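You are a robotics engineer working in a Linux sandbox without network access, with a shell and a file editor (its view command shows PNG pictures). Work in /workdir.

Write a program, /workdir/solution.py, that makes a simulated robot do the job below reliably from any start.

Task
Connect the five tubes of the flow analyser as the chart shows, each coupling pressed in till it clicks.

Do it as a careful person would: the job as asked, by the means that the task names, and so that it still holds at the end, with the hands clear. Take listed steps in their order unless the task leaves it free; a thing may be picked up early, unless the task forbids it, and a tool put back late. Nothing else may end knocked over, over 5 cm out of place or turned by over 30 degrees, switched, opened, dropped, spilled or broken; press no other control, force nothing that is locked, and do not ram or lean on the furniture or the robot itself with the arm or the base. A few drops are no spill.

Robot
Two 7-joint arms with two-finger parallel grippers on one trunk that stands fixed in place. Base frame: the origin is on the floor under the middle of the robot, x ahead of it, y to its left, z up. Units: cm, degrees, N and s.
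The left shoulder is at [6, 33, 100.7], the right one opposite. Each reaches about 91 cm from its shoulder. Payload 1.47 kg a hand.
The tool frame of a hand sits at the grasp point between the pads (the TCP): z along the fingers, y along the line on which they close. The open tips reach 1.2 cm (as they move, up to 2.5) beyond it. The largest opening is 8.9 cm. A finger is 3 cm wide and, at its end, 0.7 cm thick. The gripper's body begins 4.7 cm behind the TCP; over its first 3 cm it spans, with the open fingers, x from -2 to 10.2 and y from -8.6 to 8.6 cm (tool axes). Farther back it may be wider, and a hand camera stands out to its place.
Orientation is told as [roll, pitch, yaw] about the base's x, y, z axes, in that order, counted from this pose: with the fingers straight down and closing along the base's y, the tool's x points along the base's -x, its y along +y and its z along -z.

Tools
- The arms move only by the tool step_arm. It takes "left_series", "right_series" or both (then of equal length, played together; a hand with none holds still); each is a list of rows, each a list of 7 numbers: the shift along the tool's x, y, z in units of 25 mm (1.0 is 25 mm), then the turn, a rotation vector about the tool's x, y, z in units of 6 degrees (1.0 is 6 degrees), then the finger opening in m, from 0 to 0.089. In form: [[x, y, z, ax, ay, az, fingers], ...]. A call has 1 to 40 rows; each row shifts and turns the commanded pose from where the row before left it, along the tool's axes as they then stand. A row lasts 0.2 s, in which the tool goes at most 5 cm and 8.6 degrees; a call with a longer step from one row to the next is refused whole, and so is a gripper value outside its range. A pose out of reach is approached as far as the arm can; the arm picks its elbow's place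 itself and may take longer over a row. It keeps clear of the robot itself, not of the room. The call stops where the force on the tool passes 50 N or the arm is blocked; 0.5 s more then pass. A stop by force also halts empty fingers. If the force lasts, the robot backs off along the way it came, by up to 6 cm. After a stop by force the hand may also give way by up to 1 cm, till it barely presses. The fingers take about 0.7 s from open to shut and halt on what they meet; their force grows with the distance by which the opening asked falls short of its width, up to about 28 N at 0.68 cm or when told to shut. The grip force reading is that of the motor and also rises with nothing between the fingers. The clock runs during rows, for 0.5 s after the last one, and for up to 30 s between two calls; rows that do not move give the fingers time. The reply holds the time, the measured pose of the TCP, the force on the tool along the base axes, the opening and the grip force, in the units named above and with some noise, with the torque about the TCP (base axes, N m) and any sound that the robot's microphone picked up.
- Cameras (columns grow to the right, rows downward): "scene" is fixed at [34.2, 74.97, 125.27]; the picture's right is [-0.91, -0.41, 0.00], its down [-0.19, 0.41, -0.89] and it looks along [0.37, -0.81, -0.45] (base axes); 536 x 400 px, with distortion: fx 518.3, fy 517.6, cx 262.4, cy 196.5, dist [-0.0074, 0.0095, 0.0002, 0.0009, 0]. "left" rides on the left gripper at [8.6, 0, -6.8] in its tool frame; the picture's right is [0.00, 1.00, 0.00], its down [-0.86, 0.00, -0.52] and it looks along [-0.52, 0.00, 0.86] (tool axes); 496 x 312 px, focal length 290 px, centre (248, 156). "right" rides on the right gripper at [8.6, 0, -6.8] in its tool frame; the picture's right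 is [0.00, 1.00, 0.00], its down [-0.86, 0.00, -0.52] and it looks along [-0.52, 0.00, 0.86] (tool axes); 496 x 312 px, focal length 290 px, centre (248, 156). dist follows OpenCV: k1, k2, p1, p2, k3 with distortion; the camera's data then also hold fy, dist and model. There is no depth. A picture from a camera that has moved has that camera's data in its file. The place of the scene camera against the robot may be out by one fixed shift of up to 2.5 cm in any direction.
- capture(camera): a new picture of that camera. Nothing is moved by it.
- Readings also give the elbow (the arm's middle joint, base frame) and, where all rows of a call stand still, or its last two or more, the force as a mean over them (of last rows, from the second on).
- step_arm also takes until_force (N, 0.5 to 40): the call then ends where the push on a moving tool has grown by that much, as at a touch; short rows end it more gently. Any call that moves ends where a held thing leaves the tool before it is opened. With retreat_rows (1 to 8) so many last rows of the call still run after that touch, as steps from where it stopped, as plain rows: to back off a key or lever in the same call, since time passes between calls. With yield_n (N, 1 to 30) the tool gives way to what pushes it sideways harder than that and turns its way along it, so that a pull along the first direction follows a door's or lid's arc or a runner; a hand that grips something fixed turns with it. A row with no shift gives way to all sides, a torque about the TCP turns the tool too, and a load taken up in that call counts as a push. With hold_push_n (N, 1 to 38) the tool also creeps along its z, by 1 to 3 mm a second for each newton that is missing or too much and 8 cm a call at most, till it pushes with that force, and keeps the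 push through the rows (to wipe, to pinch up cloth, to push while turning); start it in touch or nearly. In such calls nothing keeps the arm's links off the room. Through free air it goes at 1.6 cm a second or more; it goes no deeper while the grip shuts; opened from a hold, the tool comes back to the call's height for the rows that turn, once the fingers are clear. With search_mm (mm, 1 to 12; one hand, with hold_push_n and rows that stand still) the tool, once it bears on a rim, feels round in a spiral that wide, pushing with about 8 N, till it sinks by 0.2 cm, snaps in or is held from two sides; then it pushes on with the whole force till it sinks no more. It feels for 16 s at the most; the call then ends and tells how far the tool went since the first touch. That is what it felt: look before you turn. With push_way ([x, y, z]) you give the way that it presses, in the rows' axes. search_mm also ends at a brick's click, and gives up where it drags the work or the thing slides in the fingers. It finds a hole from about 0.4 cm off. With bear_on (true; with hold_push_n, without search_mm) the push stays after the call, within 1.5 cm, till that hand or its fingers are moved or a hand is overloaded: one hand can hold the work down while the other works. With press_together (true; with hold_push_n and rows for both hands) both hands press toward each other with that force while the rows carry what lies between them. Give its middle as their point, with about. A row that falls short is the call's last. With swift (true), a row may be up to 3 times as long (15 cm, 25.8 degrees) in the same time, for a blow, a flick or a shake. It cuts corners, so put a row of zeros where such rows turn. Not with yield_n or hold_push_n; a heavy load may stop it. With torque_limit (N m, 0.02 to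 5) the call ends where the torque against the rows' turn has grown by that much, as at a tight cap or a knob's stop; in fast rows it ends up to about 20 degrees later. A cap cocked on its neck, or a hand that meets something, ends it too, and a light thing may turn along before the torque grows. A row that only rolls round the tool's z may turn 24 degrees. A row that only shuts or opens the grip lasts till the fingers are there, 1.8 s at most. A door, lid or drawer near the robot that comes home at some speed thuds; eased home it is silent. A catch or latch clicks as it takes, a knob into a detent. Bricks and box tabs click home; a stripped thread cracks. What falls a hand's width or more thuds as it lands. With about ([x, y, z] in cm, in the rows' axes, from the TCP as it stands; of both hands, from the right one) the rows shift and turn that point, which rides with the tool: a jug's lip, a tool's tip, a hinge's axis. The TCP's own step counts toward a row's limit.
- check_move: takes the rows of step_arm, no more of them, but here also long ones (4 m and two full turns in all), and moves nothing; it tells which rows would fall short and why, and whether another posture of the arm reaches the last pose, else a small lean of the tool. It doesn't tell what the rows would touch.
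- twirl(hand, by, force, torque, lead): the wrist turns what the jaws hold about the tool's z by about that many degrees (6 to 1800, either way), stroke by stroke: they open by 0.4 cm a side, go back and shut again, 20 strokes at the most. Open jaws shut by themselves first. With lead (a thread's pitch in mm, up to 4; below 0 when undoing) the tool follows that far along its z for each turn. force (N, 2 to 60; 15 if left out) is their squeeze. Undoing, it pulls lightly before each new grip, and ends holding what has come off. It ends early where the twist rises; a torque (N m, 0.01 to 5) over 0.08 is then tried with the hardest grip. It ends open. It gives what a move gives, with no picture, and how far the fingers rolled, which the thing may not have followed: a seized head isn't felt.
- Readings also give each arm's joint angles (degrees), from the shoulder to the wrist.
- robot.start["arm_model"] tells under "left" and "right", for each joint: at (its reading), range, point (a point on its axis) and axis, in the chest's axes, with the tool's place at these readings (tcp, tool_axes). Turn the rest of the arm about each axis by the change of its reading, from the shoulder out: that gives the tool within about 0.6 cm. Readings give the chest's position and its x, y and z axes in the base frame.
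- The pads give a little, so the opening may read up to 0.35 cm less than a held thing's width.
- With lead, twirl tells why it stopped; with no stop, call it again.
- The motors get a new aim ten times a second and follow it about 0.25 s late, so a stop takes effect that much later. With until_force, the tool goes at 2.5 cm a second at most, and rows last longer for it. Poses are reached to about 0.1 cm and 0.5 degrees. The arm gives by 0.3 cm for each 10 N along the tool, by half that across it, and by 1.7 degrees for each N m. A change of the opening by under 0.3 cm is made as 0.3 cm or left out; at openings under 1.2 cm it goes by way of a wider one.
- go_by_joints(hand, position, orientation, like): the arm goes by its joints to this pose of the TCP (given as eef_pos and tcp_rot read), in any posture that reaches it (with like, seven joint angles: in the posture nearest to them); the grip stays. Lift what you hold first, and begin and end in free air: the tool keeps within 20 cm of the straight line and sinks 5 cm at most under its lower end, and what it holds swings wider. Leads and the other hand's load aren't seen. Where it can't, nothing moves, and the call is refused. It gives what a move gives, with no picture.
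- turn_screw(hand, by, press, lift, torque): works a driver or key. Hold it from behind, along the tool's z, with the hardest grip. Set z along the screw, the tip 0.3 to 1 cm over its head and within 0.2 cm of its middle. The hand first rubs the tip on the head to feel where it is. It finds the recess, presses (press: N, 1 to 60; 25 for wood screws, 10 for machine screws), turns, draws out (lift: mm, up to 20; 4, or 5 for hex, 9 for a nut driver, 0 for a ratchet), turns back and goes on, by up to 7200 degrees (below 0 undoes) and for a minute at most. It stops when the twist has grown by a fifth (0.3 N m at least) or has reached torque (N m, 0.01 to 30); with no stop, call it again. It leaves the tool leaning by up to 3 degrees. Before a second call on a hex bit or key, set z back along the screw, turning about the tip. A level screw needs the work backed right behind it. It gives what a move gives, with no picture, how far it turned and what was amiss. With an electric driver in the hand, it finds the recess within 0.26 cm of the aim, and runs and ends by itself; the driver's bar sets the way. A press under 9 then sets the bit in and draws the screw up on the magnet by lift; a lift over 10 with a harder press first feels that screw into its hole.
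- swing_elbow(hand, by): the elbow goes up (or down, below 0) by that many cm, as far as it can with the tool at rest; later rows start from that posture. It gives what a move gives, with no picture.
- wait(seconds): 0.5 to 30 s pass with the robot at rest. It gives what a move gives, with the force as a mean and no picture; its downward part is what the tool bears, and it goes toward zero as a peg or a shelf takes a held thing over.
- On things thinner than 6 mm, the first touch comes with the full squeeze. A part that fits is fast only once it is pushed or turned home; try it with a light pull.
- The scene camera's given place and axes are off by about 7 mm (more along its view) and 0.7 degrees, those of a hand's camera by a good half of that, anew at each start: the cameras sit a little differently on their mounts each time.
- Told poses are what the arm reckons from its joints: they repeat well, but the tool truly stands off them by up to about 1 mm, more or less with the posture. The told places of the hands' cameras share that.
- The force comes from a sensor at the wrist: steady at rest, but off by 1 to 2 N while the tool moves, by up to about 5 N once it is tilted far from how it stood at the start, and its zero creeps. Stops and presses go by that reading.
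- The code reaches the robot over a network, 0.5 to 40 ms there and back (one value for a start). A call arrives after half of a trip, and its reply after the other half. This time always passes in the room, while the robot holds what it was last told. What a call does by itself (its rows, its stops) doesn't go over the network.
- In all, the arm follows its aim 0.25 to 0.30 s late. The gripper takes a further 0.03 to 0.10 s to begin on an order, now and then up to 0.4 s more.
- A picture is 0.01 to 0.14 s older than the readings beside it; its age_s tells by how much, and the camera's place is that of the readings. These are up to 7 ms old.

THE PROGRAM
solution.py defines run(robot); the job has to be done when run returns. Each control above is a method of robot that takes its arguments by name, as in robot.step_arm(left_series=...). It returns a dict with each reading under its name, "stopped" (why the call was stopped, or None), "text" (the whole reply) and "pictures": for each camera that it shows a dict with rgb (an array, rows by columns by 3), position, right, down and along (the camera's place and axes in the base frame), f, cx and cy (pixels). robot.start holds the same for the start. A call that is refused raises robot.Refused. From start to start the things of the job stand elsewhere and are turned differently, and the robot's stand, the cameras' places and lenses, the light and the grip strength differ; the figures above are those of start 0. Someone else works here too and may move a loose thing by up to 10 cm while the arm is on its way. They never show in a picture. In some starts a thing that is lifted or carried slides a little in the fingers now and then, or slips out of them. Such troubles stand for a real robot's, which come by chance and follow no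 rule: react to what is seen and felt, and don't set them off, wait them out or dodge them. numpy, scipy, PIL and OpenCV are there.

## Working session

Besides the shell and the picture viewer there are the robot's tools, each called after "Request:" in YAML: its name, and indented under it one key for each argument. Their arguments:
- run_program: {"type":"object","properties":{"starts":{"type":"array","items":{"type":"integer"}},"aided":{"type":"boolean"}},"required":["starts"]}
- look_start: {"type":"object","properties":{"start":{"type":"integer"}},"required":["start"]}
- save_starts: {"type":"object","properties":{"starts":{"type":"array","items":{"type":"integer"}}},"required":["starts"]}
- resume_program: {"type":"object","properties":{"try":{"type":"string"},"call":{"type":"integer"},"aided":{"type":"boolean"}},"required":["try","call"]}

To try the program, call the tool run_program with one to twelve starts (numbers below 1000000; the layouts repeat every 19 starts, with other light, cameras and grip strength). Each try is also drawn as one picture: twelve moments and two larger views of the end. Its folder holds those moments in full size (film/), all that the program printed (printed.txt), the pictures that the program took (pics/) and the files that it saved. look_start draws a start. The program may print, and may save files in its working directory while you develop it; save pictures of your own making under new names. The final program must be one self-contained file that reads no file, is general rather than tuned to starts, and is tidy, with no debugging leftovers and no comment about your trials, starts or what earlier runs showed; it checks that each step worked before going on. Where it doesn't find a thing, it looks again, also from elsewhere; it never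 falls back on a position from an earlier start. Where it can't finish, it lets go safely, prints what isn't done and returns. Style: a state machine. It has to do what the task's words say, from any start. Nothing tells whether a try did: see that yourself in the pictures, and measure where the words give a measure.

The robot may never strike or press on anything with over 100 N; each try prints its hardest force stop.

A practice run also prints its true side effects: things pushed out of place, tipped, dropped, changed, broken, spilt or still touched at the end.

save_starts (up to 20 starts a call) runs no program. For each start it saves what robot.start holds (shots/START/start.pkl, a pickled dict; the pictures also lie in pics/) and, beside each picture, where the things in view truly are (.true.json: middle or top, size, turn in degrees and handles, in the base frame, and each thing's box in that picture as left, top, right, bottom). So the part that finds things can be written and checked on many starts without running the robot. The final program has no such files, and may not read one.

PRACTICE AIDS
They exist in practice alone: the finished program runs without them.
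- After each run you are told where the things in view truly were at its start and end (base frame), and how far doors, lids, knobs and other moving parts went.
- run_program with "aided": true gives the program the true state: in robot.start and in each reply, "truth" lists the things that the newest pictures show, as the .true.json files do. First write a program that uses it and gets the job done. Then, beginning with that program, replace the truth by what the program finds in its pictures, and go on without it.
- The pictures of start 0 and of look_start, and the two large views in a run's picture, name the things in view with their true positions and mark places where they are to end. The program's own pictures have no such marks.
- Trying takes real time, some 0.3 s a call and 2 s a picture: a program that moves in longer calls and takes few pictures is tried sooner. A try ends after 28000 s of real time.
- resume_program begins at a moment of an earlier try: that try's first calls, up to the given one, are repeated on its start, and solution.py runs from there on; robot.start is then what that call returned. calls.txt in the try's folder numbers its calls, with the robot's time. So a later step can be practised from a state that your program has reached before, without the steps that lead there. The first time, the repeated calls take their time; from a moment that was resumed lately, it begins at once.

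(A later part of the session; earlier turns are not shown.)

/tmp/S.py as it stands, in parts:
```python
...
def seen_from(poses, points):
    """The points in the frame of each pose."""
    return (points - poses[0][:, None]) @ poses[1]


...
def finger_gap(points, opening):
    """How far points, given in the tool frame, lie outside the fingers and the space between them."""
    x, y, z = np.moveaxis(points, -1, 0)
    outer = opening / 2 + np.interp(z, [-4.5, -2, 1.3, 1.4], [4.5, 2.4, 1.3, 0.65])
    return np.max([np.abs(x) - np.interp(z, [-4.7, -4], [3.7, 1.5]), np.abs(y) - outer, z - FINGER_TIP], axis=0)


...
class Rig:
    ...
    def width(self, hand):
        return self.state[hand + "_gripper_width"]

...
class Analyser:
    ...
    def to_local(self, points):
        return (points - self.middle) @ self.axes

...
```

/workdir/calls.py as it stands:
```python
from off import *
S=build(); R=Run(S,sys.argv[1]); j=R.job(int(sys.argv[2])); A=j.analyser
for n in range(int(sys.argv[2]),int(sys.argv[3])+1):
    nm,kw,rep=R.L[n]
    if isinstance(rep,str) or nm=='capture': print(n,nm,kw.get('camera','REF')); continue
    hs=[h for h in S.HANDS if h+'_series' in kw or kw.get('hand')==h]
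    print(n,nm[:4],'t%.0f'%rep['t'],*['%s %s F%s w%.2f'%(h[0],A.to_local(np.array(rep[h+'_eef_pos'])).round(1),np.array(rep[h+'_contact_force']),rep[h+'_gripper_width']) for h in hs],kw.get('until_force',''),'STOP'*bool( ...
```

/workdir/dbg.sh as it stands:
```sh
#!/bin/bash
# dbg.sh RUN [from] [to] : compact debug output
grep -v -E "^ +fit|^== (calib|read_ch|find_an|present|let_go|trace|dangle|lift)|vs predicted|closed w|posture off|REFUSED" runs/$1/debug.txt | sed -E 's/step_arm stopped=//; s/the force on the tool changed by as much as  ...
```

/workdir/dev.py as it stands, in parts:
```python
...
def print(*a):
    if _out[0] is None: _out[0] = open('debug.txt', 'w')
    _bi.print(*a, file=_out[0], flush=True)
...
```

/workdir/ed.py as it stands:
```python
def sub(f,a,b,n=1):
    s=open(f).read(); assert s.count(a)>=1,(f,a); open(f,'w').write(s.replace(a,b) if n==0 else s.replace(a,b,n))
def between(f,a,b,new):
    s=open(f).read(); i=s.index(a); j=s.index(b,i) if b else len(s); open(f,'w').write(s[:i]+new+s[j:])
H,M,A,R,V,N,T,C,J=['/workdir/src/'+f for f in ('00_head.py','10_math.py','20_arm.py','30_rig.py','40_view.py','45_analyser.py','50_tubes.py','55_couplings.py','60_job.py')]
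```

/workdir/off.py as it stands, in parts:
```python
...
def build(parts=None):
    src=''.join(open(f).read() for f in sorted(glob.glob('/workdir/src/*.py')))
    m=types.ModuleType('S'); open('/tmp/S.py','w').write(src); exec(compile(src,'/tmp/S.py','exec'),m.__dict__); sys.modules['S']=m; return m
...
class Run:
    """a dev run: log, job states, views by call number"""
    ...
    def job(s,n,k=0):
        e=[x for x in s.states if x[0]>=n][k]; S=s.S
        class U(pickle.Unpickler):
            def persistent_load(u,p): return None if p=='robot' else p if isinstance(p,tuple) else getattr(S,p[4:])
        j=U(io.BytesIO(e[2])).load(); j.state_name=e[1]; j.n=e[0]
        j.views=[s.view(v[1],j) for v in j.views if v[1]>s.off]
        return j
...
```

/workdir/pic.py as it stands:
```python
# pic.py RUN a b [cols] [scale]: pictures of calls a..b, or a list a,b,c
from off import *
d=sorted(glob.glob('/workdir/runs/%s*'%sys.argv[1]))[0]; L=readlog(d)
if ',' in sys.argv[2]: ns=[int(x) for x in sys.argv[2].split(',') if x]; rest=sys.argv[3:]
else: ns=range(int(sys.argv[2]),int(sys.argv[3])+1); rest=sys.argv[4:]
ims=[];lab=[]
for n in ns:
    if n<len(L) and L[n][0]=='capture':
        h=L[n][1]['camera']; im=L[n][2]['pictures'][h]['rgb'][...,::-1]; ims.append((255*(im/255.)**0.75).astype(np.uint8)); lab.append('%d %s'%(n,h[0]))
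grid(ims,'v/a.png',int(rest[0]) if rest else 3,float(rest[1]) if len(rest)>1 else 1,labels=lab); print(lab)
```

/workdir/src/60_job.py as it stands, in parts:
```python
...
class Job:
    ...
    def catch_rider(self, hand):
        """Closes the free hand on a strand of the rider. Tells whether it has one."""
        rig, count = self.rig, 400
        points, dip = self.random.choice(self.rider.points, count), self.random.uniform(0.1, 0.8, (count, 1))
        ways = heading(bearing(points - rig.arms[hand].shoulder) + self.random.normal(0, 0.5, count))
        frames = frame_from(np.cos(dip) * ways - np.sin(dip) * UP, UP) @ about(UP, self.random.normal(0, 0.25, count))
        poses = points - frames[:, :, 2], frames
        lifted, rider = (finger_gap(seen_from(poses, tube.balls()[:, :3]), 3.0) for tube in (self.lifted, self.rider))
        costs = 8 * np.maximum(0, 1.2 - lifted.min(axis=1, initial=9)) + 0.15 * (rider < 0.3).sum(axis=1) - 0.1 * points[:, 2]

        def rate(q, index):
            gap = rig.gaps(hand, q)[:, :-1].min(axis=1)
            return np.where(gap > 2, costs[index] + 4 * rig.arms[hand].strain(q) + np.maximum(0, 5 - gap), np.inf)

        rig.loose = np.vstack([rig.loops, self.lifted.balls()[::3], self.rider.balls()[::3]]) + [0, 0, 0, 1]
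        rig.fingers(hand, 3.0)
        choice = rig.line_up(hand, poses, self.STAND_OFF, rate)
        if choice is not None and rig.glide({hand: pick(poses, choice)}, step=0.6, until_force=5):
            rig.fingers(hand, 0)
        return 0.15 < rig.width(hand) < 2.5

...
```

Request:
run_program:
  starts: [91,80,25]

```text
start 91: the program ran to its end; ended at 242 s after 110 calls; force stops 0; side effects: fa yellow tube is still touched; picture: runs/026_start91/film.png
truly, at the start (base frame, cm): red tube middle [81.6, 25.2, 75.0]; red coupling middle [82.5, 23.6, 73.8], turned 37.0 degrees; red coupling middle [75.5, 23.7, 73.9], turned 86.0 degrees; yellow tube middle [83.8, 26.3, 75.7]; yellow coupling middle [79.1, 33.2, 73.7], turned -41.0 degrees; yellow coupling middle [84.2, 33.1, 73.8], turned 160.0 degrees; blue tube middle [58.1, 9.0, 73.6]; blue coupling middle [58.0, -2.9, 73.8], turned 21.0 degrees; blue coupling middle [60.2, 19.9, 73.8], turned -171.0 degrees; green tube middle [57.2, -6.0, 73.7]; green coupling middle [62.6, 4.8, 73.8], turned -18.0 degrees; green coupling middle [62.5, -19.8, 73.8], turned -29.0 degrees; orange tube middle [72.7, -16.6, 77.1]; orange coupling middle [62.4, -10.7, 74.1], turned -143.0 degrees
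truly, at the end (base frame, cm): red tube middle [89.5, -37.5, 73.8]; red coupling middle [82.7, -38.0, 73.7], turned -65.0 degrees; yellow tube middle [71.1, 7.2, 103.0]; yellow coupling middle [65.6, 5.2, 97.1], turned 164.0 degrees; yellow coupling middle [72.3, 7.2, 93.4], turned 134.0 degrees; blue tube middle [58.1, 9.0, 73.6]; blue coupling middle [58.0, -2.9, 73.8], turned 21.0 degrees; blue coupling middle [60.2, 19.9, 73.8], turned -171.0 degrees; green tube middle [57.2, -6.0, 73.7]; green coupling middle [62.6, 4.8, 73.8], turned -18.0 degrees; green coupling middle [62.5, -19.8, 73.8], turned -29.0 degrees; orange tube middle [72.7, -16.6, 77.1]; orange coupling middle [62.4, -10.7, 74.1], turned -143.0 degrees; tubing chart middle [102.2, -5.4, 86.3], turned -94.0 degrees
seated 0 setbacks 0 t 242

start 80: the program ran to its end; ended at 119 s after 73 calls; force stops 0; side effects: fa green tube is still touched; picture: runs/026_start80/film.png
truly, at the start (base frame, cm): red tube middle [74.0, 19.2, 74.4]; red coupling middle [62.6, 18.0, 73.8], turned -46.0 degrees; red coupling middle [84.4, 17.2, 73.8], turned 170.0 degrees; yellow tube middle [79.1, 15.8, 75.3]; yellow coupling middle [69.7, 18.7, 73.8], turned -66.0 degrees; yellow coupling middle [86.1, 11.3, 73.8], turned 109.0 degrees; blue tube middle [69.4, 36.9, 74.4]; blue coupling middle [70.9, 29.4, 73.7], turned 95.0 degrees; blue coupling middle [75.0, 30.0, 73.7], turned -30.0 degrees; green tube middle [57.2, -25.6, 73.7]; green coupling middle [62.1, -20.8, 73.7], turned 88.0 degrees; green coupling middle [65.1, -31.8, 74.2], turned 32.0 degrees; orange tube middle [75.7, -37.5, 74.7]; orange coupling middle [79.9, -39.1, 73.7], turned 69.0 degrees; orange coupling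 middle [83.3, -38.3, 73.7], turned -161.0 degrees
truly, at the end (base frame, cm): red tube middle [74.0, 19.2, 74.4]; red coupling middle [62.6, 18.0, 73.8], turned -46.0 degrees; red coupling middle [84.4, 17.2, 73.8], turned 170.0 degrees; yellow tube middle [79.1, 15.8, 75.3]; yellow coupling middle [69.7, 18.7, 73.8], turned -66.0 degrees; yellow coupling middle [86.1, 11.3, 73.8], turned 109.0 degrees; blue tube middle [69.4, 36.9, 74.4]; blue coupling middle [70.9, 29.4, 73.7], turned 95.0 degrees; blue coupling middle [75.0, 30.0, 73.7], turned -30.0 degrees; green tube middle [68.3, -17.7, 110.9]; green coupling middle [66.5, -10.9, 115.9], turned 8.0 degrees; green coupling middle [68.5, -18.0, 96.3], turned 15.0 degrees; orange tube middle [75.7, -37.5, 74.7]; orange coupling middle [79.9, -39.1, 73.7], turned 69.0 degrees; orange coupling middle [83.3, -38.3, 73.7], turned -161.0 degrees
seated 0 setbacks 0 t 119

start 25: the program ran to its end; ended at 214 s after 111 calls; force stops 0; side effects: fa orange tube is still touched; picture: runs/026_start25/film.png
truly, at the start (base frame, cm): red tube middle [68.7, 14.5, 75.5]; red coupling middle [62.8, 10.4, 73.7], turned -44.0 degrees; red coupling middle [78.8, 13.5, 73.7], turned -83.0 degrees; yellow tube middle [81.9, 32.3, 73.7]; yellow coupling middle [79.9, 24.9, 73.7], turned 134.0 degrees; yellow coupling middle [85.3, 23.9, 73.8], turned -112.0 degrees; blue tube middle [67.2, 21.9, 75.1]; blue coupling middle [70.7, 26.1, 73.7], turned 113.0 degrees; blue coupling middle [58.3, 20.4, 73.7], turned 6.0 degrees; green tube middle [74.7, -32.1, 74.0]; green coupling middle [58.4, -35.2, 73.8], turned -144.0 degrees; orange tube middle [64.9, -31.0, 75.2]; orange coupling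 middle [73.0, -32.7, 74.3], turned 127.0 degrees; orange coupling middle [56.3, -26.7, 73.8], turned -100.0 degrees
truly, at the end (base frame, cm): red tube middle [68.7, 14.5, 75.5]; red coupling middle [62.8, 10.4, 73.7], turned -44.0 degrees; red coupling middle [78.8, 13.5, 73.7], turned -83.0 degrees; yellow tube middle [81.9, 32.3, 73.7]; yellow coupling middle [79.9, 24.9, 73.7], turned 134.0 degrees; yellow coupling middle [85.3, 23.9, 73.8], turned -112.0 degrees; blue tube middle [67.2, 21.9, 75.1]; blue coupling middle [70.7, 26.1, 73.7], turned 113.0 degrees; blue coupling middle [58.3, 20.4, 73.7], turned 6.0 degrees; green tube middle [61.1, -20.6, 76.9]; green coupling middle [60.9, -5.5, 74.0], turned 115.0 degrees; orange tube middle [66.4, -10.1, 101.0]; orange coupling middle [68.7, -11.1, 102.5], turned 17.0 degrees; orange coupling middle [66.1, -7.1, 87.6], turned 30.0 degrees; tubing chart middle [104.0, -4.9, 86.3], turned -81.0 degrees
seated 0 setbacks 0 t 214
```

```bash
cd /workdir; for s in 91 80 25; do ./dbg.sh 026_start$s | cut -c1-420; echo; done
```

```text
survey [18] t23 | seated []
pinch [43] t48 | pinch yellow left at [15.2 24.7 -0.0] cost 2.8 from_end 9.5 tilt 26
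screen [53] t83 | convey left [-1. 21. 46.] True [-0.9 20.7 45.8] w 0.2 | traced 53 RIDER red 71
part [62] t100 | CAUGHT True 0.2 | convey left [-1. 30. 44.] True [-0.9 30.0 43.8] w 0.2 | convey right [1. -28. 37.] True [0.5 -27.4 36.9 ] w 0.2 | convey right [1. -36. 41.] True [1.2 -35.7 40.0] w 0.2 | convey right [1. -36. 19.] True [0.9 -36.0 19.3] w 0.2 | convey right [19. -36. -2.] True [19.9 -36.2 0.9] w 0.2
screen [78] t177 | convey left [-1. 21. 46.] True [-0.9 21.0 46.0] w 0.2 | traced 53
inspect [91] t203 | at [3.9 1.7 23.8 ] p0.2 s0.6 L9.5 v4 | traced 109 | P5.3 r-209
inspect [102] t230 | at [-1.9 4.1 19.1] p-0.4 s0.6 L9.5 v4 | traced 60
take [110] t242


survey [17] t23 | seated []
pinch [41] t46 | pinch green right at [-8.9 -14.2 -4.2] cost 0.2 from_end 5.4 tilt 0
screen [52] t86 | convey right [-1. -21. 46.] True [-0.8 -20.9 45.9] w 0.2 | traced 41
inspect [65] t112 | at [-0.9 -5.7 37.8 ] p0.0 s1. L5.4 v4 | traced 80
take [73] t119


survey [19] t27 | seated []
pinch [43] t48 | pinch orange right at [1.2 -25.3 1.0] cost 0.5 from_end 6.8 tilt 0
screen [53] t81 | convey right [-1. -21. 46.] True [-0.9 -21.0 46.0] w 0.2 | traced 33 RIDER green 54
part [64] t102 | CAUGHT True 1.7 | convey right [-1. -30. 44.] True [-1. -30.3 44.0] w 0.2 | [72] the held thing left the tool; the commanded pose is now the heard=thud, thud  | convey left [1. 28. 37.] False [-1.7 -9.8 33.7] w 0.0 | convey left [-3. -22. 33.] True [-4.0 -21.9 32.2] w 0.0 | convey right [-1. -21. 46.] True [1.3 -20.0 48.3] w 0.2
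screen [78] t150 | convey right [-1. -20. 46.] True [-1.0 -20.0 46.0] w 0.2 | traced 67
inspect [90] t176 | at [0.9 -1.0 24.7] p-0.3 s0.4 L6.8 v4 | traced 86 | P19.0 r16
change_ends [102] t197
inspect [102] t197 | at [-1.4 2.8 10.0] p-0.7 s0.6 L23.2 v4 | traced 81 | P6.4 r3
take [111] t214
```

```bash
cd /workdir && python3 calls.py 026_start25 62 80 | cut -c1-160; python3 pic.py 026_start25 53 86 4 0.9; ls runs/026_start25/film | head -20
```

```text
62 go_b t102 l [-3.6  0.5 26.6] F[2.  1.2 2.6] w0.00   
63 capture left
64 capture right
65 step t104 l [-3.6  0.5 26.6] F[1.9 1.4 2.5] w3.00   
66 go_b t107 l [-10.4  -1.5  10.2] F[1.7 0.9 2.3] w3.00   
67 go_b t108 l [-5.   1.  11.6] F[ 0.1 -0.1  0. ] w3.00   
68 go_b t112 l [-14.2 -15.2  36.2] F[0.5 0.5 0.2] w3.00   
69 step t117 l [ -3.5 -21.9  33.1] F[0.5 0.1 0. ] w3.00 5  
70 step t119 l [ -3.5 -21.9  33.1] F[ 0.4  0.1 -0.1] w1.72   
71 step t124 r [ -1.7 -30.8  45.4] F[-0.3  0.4 -0.2] w0.28 7.0  
72 step t130 l [-2.5 -9.3 34.2] F[ 0.5 -0.4 -0.1] w0.00 7.0 STOP thud, thud
73 step t135 l [ -4.5 -21.2  32.8] F[1.3 0.6 1.1] w0.00 7.0  
74 step t140 r [  0.6 -20.7  49.5] F[-0.3  0.4  0.2] w0.28 7.0  
75 step t142 l [ -4.5 -21.2  32.9] F[1.5 0.5 1. ] w3.48   
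76 step t146 l [ -8.6 -15.   37.8] F[1.3 0.3 1.3] w3.48 4  
77 step t148 l [ -8.6 -15.   37.9] F[1.1 0.1 1.2] w7.00   
78 go_b t150 l [-25.6  40.4  34.9] F[-1.  -0.8 -1.5] w7.00   
79 step t152 r [ -1.8 -19.9  47.4] F[ 0.2  0.3 -0.5] w0.28 7.0  
80 step t154 l [-25.5  40.4  34.9] F[-0.7 -0.6 -1.5] w0.00   
['57 l', '60 l', '63 l', '64 r', '82 l', '84 l']
00_0s.png
01_12s.png
02_32s.png
03_43s.png
04_60s.png
05_81s.png
06_98s.png
07_112s.png
08_140s.png
09_159s.png
10_193s.png
11_214s.png
```

View /workdir/v/a.png

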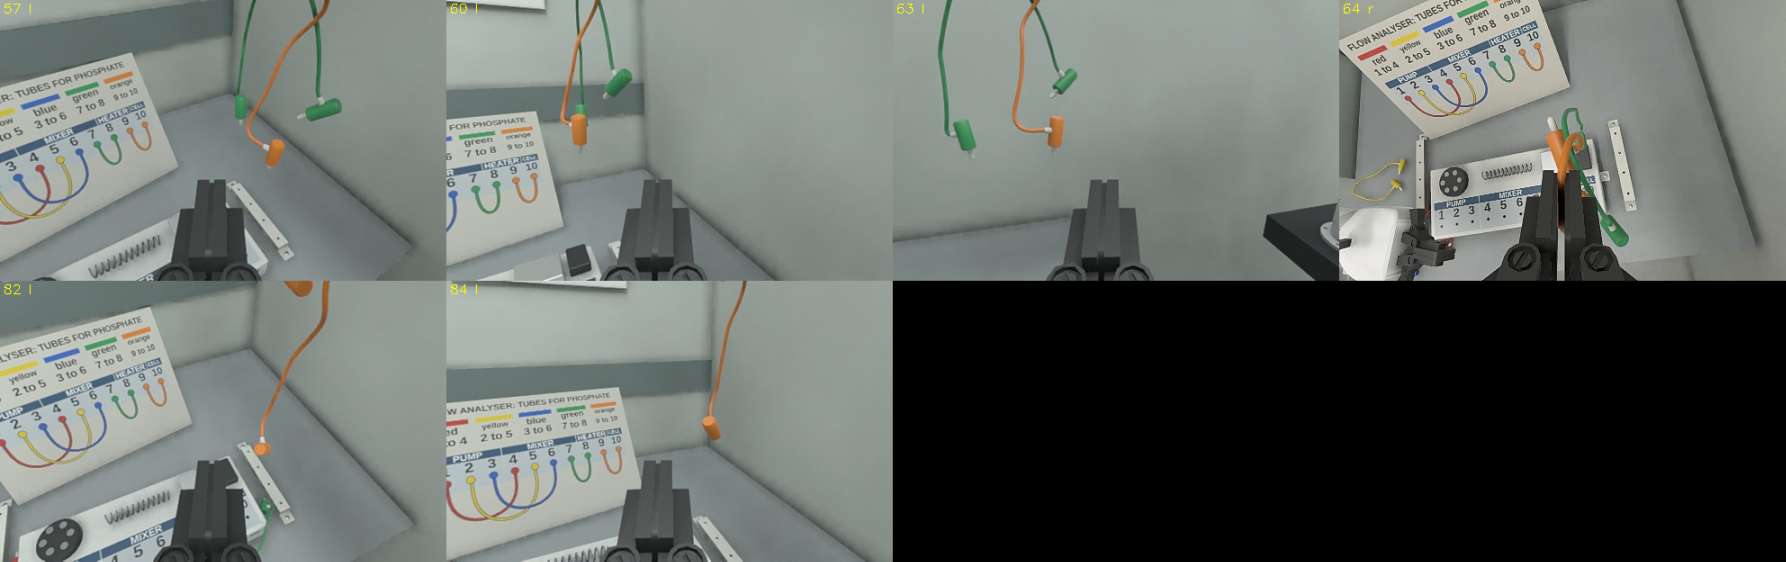

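```bash
cd /workdir && cat > /tmp/e.py <<'E'
from ed import *
between(J,'''        lifted, rider = (finger_gap(''','''
        def rate(q''','''        shunned = np.vstack([self.lifted.points, self.lifted.body_points, self.rider.body_points])
        costs = 8 * np.maximum(0, 1.5 - finger_gap(seen_from(poses, shunned), 3.0).min(axis=1, initial=9)) - 0.1 * points[:, 2]
        costs += 0.15 * np.abs((finger_gap(seen_from(poses, self.rider.points), 3.0) < 0.3).sum(axis=1) - 12)
''')
sub(J,'return 0.15 < rig.width(hand) < 2.5','return 0.15 < rig.width(hand) < 0.9')
E
python3 - < /tmp/e.py; grep "^==" runs/026_start91/debug.txt | tr '\n' ';'; echo; grep "^==" runs/026_start80/debug.txt | tr '\n' ';'
cat > /tmp/x.py <<'E'
from off import *
S=build(); R=Run(S,'026_start25'); j=R.job(64); print(j.state_name, len(j.rider.points), [j.analyser.to_local(b.mean(0)) for b in j.rider.bodies]); print(j.analyser.to_local(j.rider.points)[::3].T)
E
python3 - < /tmp/x.py
```

```text
== find_analyser [0] t0 real0;== calibrate [3] t6 real11;== read_chart [13] t17 real37;== survey [18] t23 real53;== pinch [43] t48 real126;== lift [51] t69 real170;== screen [53] t83 real232;== part [62] t100 real320;== screen [78] t177 real615;== dangle [90] t197 real695;== inspect [91] t203 real716;== trace [100] t216 real776;== present [100] t216 real777;== inspect [102] t230 real825;== trace [110] t242 real870;== present [110] t242 real871;== take [110] t242 real872;
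== find_analyser [0] t0 real0;== calibrate [3] t6 real12;== read_chart [12] t17 real38;== survey [17] t23 real53;== pinch [41] t46 real118;== lift [50] t67 real162;== screen [52] t86 real234;== dangle [64] t109 real333;== inspect [65] t112 real344;== trace [73] t119 real375;== present [73] t119 real376;== take [73] t119 real377;part 54 [array([ -3.64, -22.69,  31.16]), array([  7.35, -20.53,  27.03])]
[[  8.34   8.29   8.38   8.61   8.54   8.46   8.41   8.81   8.69  -2.54  -2.41  -2.21  -2.04  -1.8   -1.43  -1.32   6.74   6.95]
 [-21.28 -21.3  -21.24 -21.1  -21.14 -21.15 -21.19 -21.08 -21.09 -22.37 -22.32 -22.3  -22.27 -22.24 -22.18 -22.14 -21.04 -21.05]
 [ 33.31  34.19  32.76  29.53  30.3   31.32  32.03  28.24  29.01  33.33  34.1   35.08  35.7   36.51  37.65  37.99  38.47  37.97]]
```

```bash
cd /workdir; ls; wc -l src/*; ls runs | tail -12
```

```text
base.py
calls.py
dbg.sh
dev.py
ed.py
fake.py
fake_all.txt
hs.py
lg.py
lint.py
mk.py
mkcases.py
off.py
old
pic.py
pics
runs
shots
show.py
solution.py
src
start0
t_a.py
t_any.py
t_cal.py
t_cam.py
t_camoff.py
t_carry.py
t_carry2.py
t_col.py
t_cov.py
t_cross.py
t_drift.py
t_ease.py
t_elbow.py
t_f.py
t_find.py
t_fit.py
t_g.py
t_gap.py
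t_gj.py
t_hand.py
t_hand2.py
t_hang.py
t_hit.py
t_loop.py
t_meas.py
t_meas2.py
t_mov.py
t_null.py
t_o.py
t_off.py
t_opt.py
t_or2.py
t_ori.py
t_pinch.py
t_pred.py
t_press.py
t_reach.py
t_rider.py
t_seat.py
t_slip.py
t_take.py
t_tr.py
t_why.py
t_wind.py
t_x.py
t_zoom.py
tools.py
v
x_press.py
x_survey.py
    62 src/00_head.py
   105 src/10_math.py
   187 src/20_arm.py
   271 src/30_rig.py
   126 src/40_view.py
   172 src/45_analyser.py
   221 src/50_tubes.py
   293 src/55_couplings.py
   842 src/60_job.py
  2279 total
021_start34
022_start27
023_start27
024_start65
024_start72
024_start74
025_start80
025_start91
025_start93
026_start25
026_start80
026_start91
```

```bash
cd /workdir; python3 mk.py tmax=2200 setbacks=6; python3 lint.py | grep -v "unused local" | head; cat dev.py; cat mk.py
```

```text
2436 lines
unused: []
unknown attrs: ['shape']
long lines: 7


# ======== DEV ========
import pickle as _pk, time as _time, sys as _sys, os as _os, traceback as _tb, builtins as _bi, copy as _copy, io as _io
np.set_printoptions(precision=2, suppress=True, linewidth=200)
_out = [None]
def print(*a):
    if _out[0] is None: _out[0] = open('debug.txt', 'w')
    _bi.print(*a, file=_out[0], flush=True)
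class _Log:
    def __init__(self, robot, n=0):
        self.r = robot; self.start = robot.start; self.Refused = robot.Refused; self.n = n; self.t0 = _time.time()
        self.f = open('log.pkl', 'wb'); _pk.dump(('start', {}, robot.start), self.f); self.t = robot.start.get('t', 0); self.truth = None
    def __getattr__(self, name):
        fn = getattr(self.r, name)
        def call(**kw):
            self.n += 1
            try:
                rep = fn(**kw)
            except self.Refused as e:
                _pk.dump((name, kw, 'REFUSED ' + str(e)), self.f); self.f.flush()
                print('   [%d] %s REFUSED %s' % (self.n, name, str(e)[:100])); raise
            _pk.dump((name, kw, rep), self.f); self.f.flush()
            self.t = rep.get('t', self.t); self.truth = rep.get('truth', self.truth)
            if name == 'go_by_joints':
                d = np.array(rep[kw['hand'] + '_joint angles']) - kw['like']
                if np.abs(d).max() > 12: print('   [%d] posture off' % self.n, d.round())
            if 'leant' in rep.get('text', ''): _bi.print('LEANT', self.n); print('   [%d] LEANT' % self.n)
            if rep.get('stopped') or rep.get('heard') or 'out of reach' in rep.get('text', ''):
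                print('   [%d] t%.0f %s stopped=%s heard=%s %s' % (self.n, self.t, name, str(rep.get('stopped'))[11:90], rep.get('heard'), 'OUT OF REACH' if 'out of reach' in rep.get('text', '') else ''), rep.get('right the tool went', ''), *[l for l in rep.get('text', '').split('\n') if 'first touch' in l])
            return rep
        return call
class _P(_pk.Pickler):
    def persistent_id(self, o):
        if isinstance(o, _Log): return 'robot'
        if isinstance(o, type) and globals().get(o.__name__) is o: return 'cls:' + o.__name__
        if isinstance(o, View): return ('view', o.n)
class _U(_pk.Unpickler):
    def persistent_load(self, p):
        if p == 'robot': return self.robot
        if isinstance(p, tuple): return p
        return globals()[p[4:]]
_look = Rig.look
def _look2(self, hand):
    v = _look(self, hand); v.n = self.robot.n; v.truth = self.robot.truth; return v
Rig.look = _look2
def _true(job, c):
    T = [t for t in (job.rig.robot.truth or []) if t['name'] == job_colour(job) + ' coupling']
    if not T: return ''
    t = min(T, key=lambda t: norm(np.array(t['centre']) - c[0]))
    mid = np.array(t['centre']) - 0.3 * c[1][:, 0] - 0.62 * c[1][:, 2]
    return 'err %s tilt %.0f/%s yaw %.0f/%s' % ((c[0] - mid) @ c[1], np.degrees(np.arccos(-c[1][2, 2])), t.get('tilt'), np.degrees(bearing(c[1][:, 1])) % 180, t.get('yaw'))
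def job_colour(job): return (job.load or job.hold).colour
_fit = fit_body
def fit_body(views, colour, guess, spread, slack=1.5):
    c, s = _fit(views, colour, guess, spread, slack)
    if 0.2 < spread[0] < 1: print('     fit', s, 'moved', (c[0] - guess[0]) @ guess[1], np.degrees(turn_between(guess[1], c[1]) @ guess[1]).round())
    return c, s
_meas = Load.measure
def _meas2(self, view, random, pressed):
    r = _meas(self, view, random, pressed); print('     slid %.2f' % r); return r
Load.measure = _meas2
_tl = Job.trace_lifted
def _tl2(self, views):
    _tl(self, views); print('     traced', len(self.lifted.points), *(('RIDER', self.rider.colour, len(self.rider.points), self.analyser.to_local(self.rider.points).mean(0)) if self.rider else ()))
Job.trace_lifted = _tl2
_cr = Job.catch_rider
def _cr2(self, hand):
    r = _cr(self, hand); print('     CAUGHT', r, self.rig.width(hand), self.analyser.to_local(self.rig.pose(hand)[0])); return r
Job.catch_rider = _cr2
_cv = Job.convey
def _cv2(self, hold, place):
    r = _cv(self, hold, place); print('     convey', hold.hand, np.round(place), r, self.analyser.to_local(hold.place(self.rig.pose(hold.hand))), 'w', self.rig.width(hold.hand)); return r
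Job.convey = _cv2
_esc = Job.escort
def _esc2(self, *a):
    r = _esc(self, *a); print('     escort %.1f' % r[0]); return r
Job.escort = _esc2
_close = Job.close_on
def _close2(self, hand, p):
    print('     pinch', p.spot.colour, hand, 'at', self.analyser.to_local(p.spot.point), 'cost %.1f from_end %.1f tilt %.0f' % (p.cost, p.spot.from_end, np.degrees(np.arccos(-p.pose[1][2, 2]))), p.in_tool)
    try: _close(self, hand, p)
    finally: print('     closed w', self.rig.width(hand), 'off', (self.rig.pose(hand)[0] - p.pose[0]) @ p.pose[1])
Job.close_on = _close2
_mb = Job.approaches
def _mb2(self, start, ways):
    r = _mb(self, start, ways)
    if len(ways) == 48: print('     approach %.1f' % r[3].min())
    return r
Job.approaches = _mb2
_cp = Job.clear_port
def _cp2(self, *a):
    print('     CLEAR'); _cp(self, *a)
Job.clear_port = _cp2
if 'stir' in _FAULTS:
    _dist = Tube.distance
    _plug = Job.plug
    def plug(self):
        port = self.port(self.port_of(self.load.colour, self.load.hand))
        self.clear_port(port, bearing(self.load.coupling(self.rig.pose(self.load.hand))[1][None, :, 0]), [])
        pos, frame = self.rig.pose(self.load.hand); self.rig.glide({self.load.hand: (pos + 2 * UP, frame)})
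        return _plug(self)
    Job.plug = plug
if 'ry' in _FAULTS:
    _bu = Job.burden
    def _bu2(self, tube):
        return _bu(self, tube) - 30 * any(len(tube.rises_over(o)) > 1 for o in self.tubes.values() if o is not tube)
    Job.burden = _bu2
if 'half' in _FAULTS:
    _carry = Job.carry
    def carry(self):
        if len(self.seated) == 1 and not getattr(self, 'faulted', 0): self.faulted = 1; raise Setback('FAULT')
        return _carry(self)
    Job.carry = carry
_pres = Job.presentation
def _pres2(self, s):
    r = _pres(self, s)
    print('     presentation', r[0], *(() if r[0] == np.inf else ('roll %.0f' % np.degrees(r[2]), 'fingers', r[1][1][:, 2], 'to', self.analyser.to_local(r[3][0]), 'pin', r[3][1][:, 2])))
    return r
Job.presentation = _pres2
def _run(self, state=None):
    state = state or self.find_analyser; log = self.rig.robot; f = open('states.pkl', 'wb'); t0 = _time.time()
    while state:
        b = _io.BytesIO(); _P(b).dump(self); _pk.dump((log.n, state.__name__, b.getvalue()), f); f.flush()
        print('== %s [%d] t%.0f real%.0f' % (state.__name__, log.n, log.t, _time.time() - t0))
        name = state.__name__
        if name == _STOP or log.t > _TMAX: break
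        try:
            before = self.coupling
            state = state()
            if name == 'inspect' and self.coupling is not None:
                if before is not None: print('     vs predicted', self.coupling[0] - before[0], np.degrees(turn_between(before[1], self.coupling[1])).round(), 'views', len(self.views))
                tool = self.rig.pose(self.hold.hand); c = self.coupling
                print('     at', self.analyser.to_local(c[0]), 'pin', c[1][:, 2], 'spigot', c[1][:, 0], 'vs hang', c[0] - self.hold.hanging(tool, self.hold.ends[0]), 'len %.1f' % self.hold.ends[0][1], _true(self, c), 'views', len(self.views))
            if name in ('take', 'plug') and self.load:
                port = self.port_of(self.load.colour, self.load.hand); cc = self.load.coupling(self.rig.pose(self.load.hand))
                print('     port', port + 1, self.load.hand, 'in hand', self.load.middle, 'slant %.0f%s' % (np.degrees(np.arctan2(-self.load.frame[0, 2], self.load.frame[2, 2])), '+' if self.load.frame[0, 0] > 0 else '-'), 'way %.0f' % np.degrees(bearing(cc[1][:, 0])) if name == 'plug' else '', 'w', self.rig.width(self.load.hand), 'at', self.analyser.to_local(cc[0]) - PORTS[port])
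            if name == 'survey': print('     seated', sorted(k + 1 for k in self.seated), {c: (len(t.points), len(t.bodies)) for c, t in self.tubes.items()})
        except (Setback, log.Refused, ValueError, IndexError) as setback:
            if not isinstance(setback, Setback): print(_tb.format_exc())
            print('SETBACK', setback); _bi.print('t%.0f' % log.t, setback); self.setbacks += 1; state = self.recover
            if self.setbacks > _SETBACKS: break
    _bi.print('seated', len(self.seated), 'setbacks', self.setbacks, 't', round(log.t))
def run(robot):
    try:
        if _RESUME:
            import base64, zlib
            n, name, blob = _pk.loads(zlib.decompress(base64.b64decode(_RESUME))); log = _Log(robot, n)
            u = _U(_io.BytesIO(blob)); u.robot = log; job = u.load(); job.views = []
            if 'left_eef_pos' in robot.start: job.rig.state = robot.start
            _run(job, getattr(job, name))
        else: _run(Job(_Log(robot)))
    except Exception:
        print(_tb.format_exc()); _bi.print(_tb.format_exc()[-600:])
"""python3 mk.py [final] [stop=NAME] [tmax=S] [setbacks=N] [resume=RUN:CALL]"""
import sys,glob,pickle,zlib,base64
o=dict(a.split('=') for a in sys.argv[1:] if '=' in a)
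src=''.join(open(f).read() for f in sorted(glob.glob('/workdir/src/*.py')))
if 'final' not in sys.argv:
    res=''
    if 'resume' in o:
        d,n=o['resume'].split(':'); f=open(sorted(glob.glob('/workdir/runs/%s*'%d))[0]+'/states.pkl','rb'); L=[]
        while True:
            try: L.append(pickle.load(f))
            except EOFError: break
        e=[x for x in L if x[0]==int(n)][int(o.get('k',0))]; print('resume at',e[:2]); res=base64.b64encode(zlib.compress(pickle.dumps(e))).decode()
    src+='_FAULTS = %r\n'%o.get('faults','')+open('/workdir/dev.py').read()+'_STOP, _TMAX, _SETBACKS = %r, %s, %s\n_RESUME = %r\n'%(o.get('stop'),o.get('tmax',4000),o.get('setbacks',99),res)
compile(src,'s','exec'); open('/workdir/solution.py','w').write(src); print(len(src.splitlines()),'lines')
```

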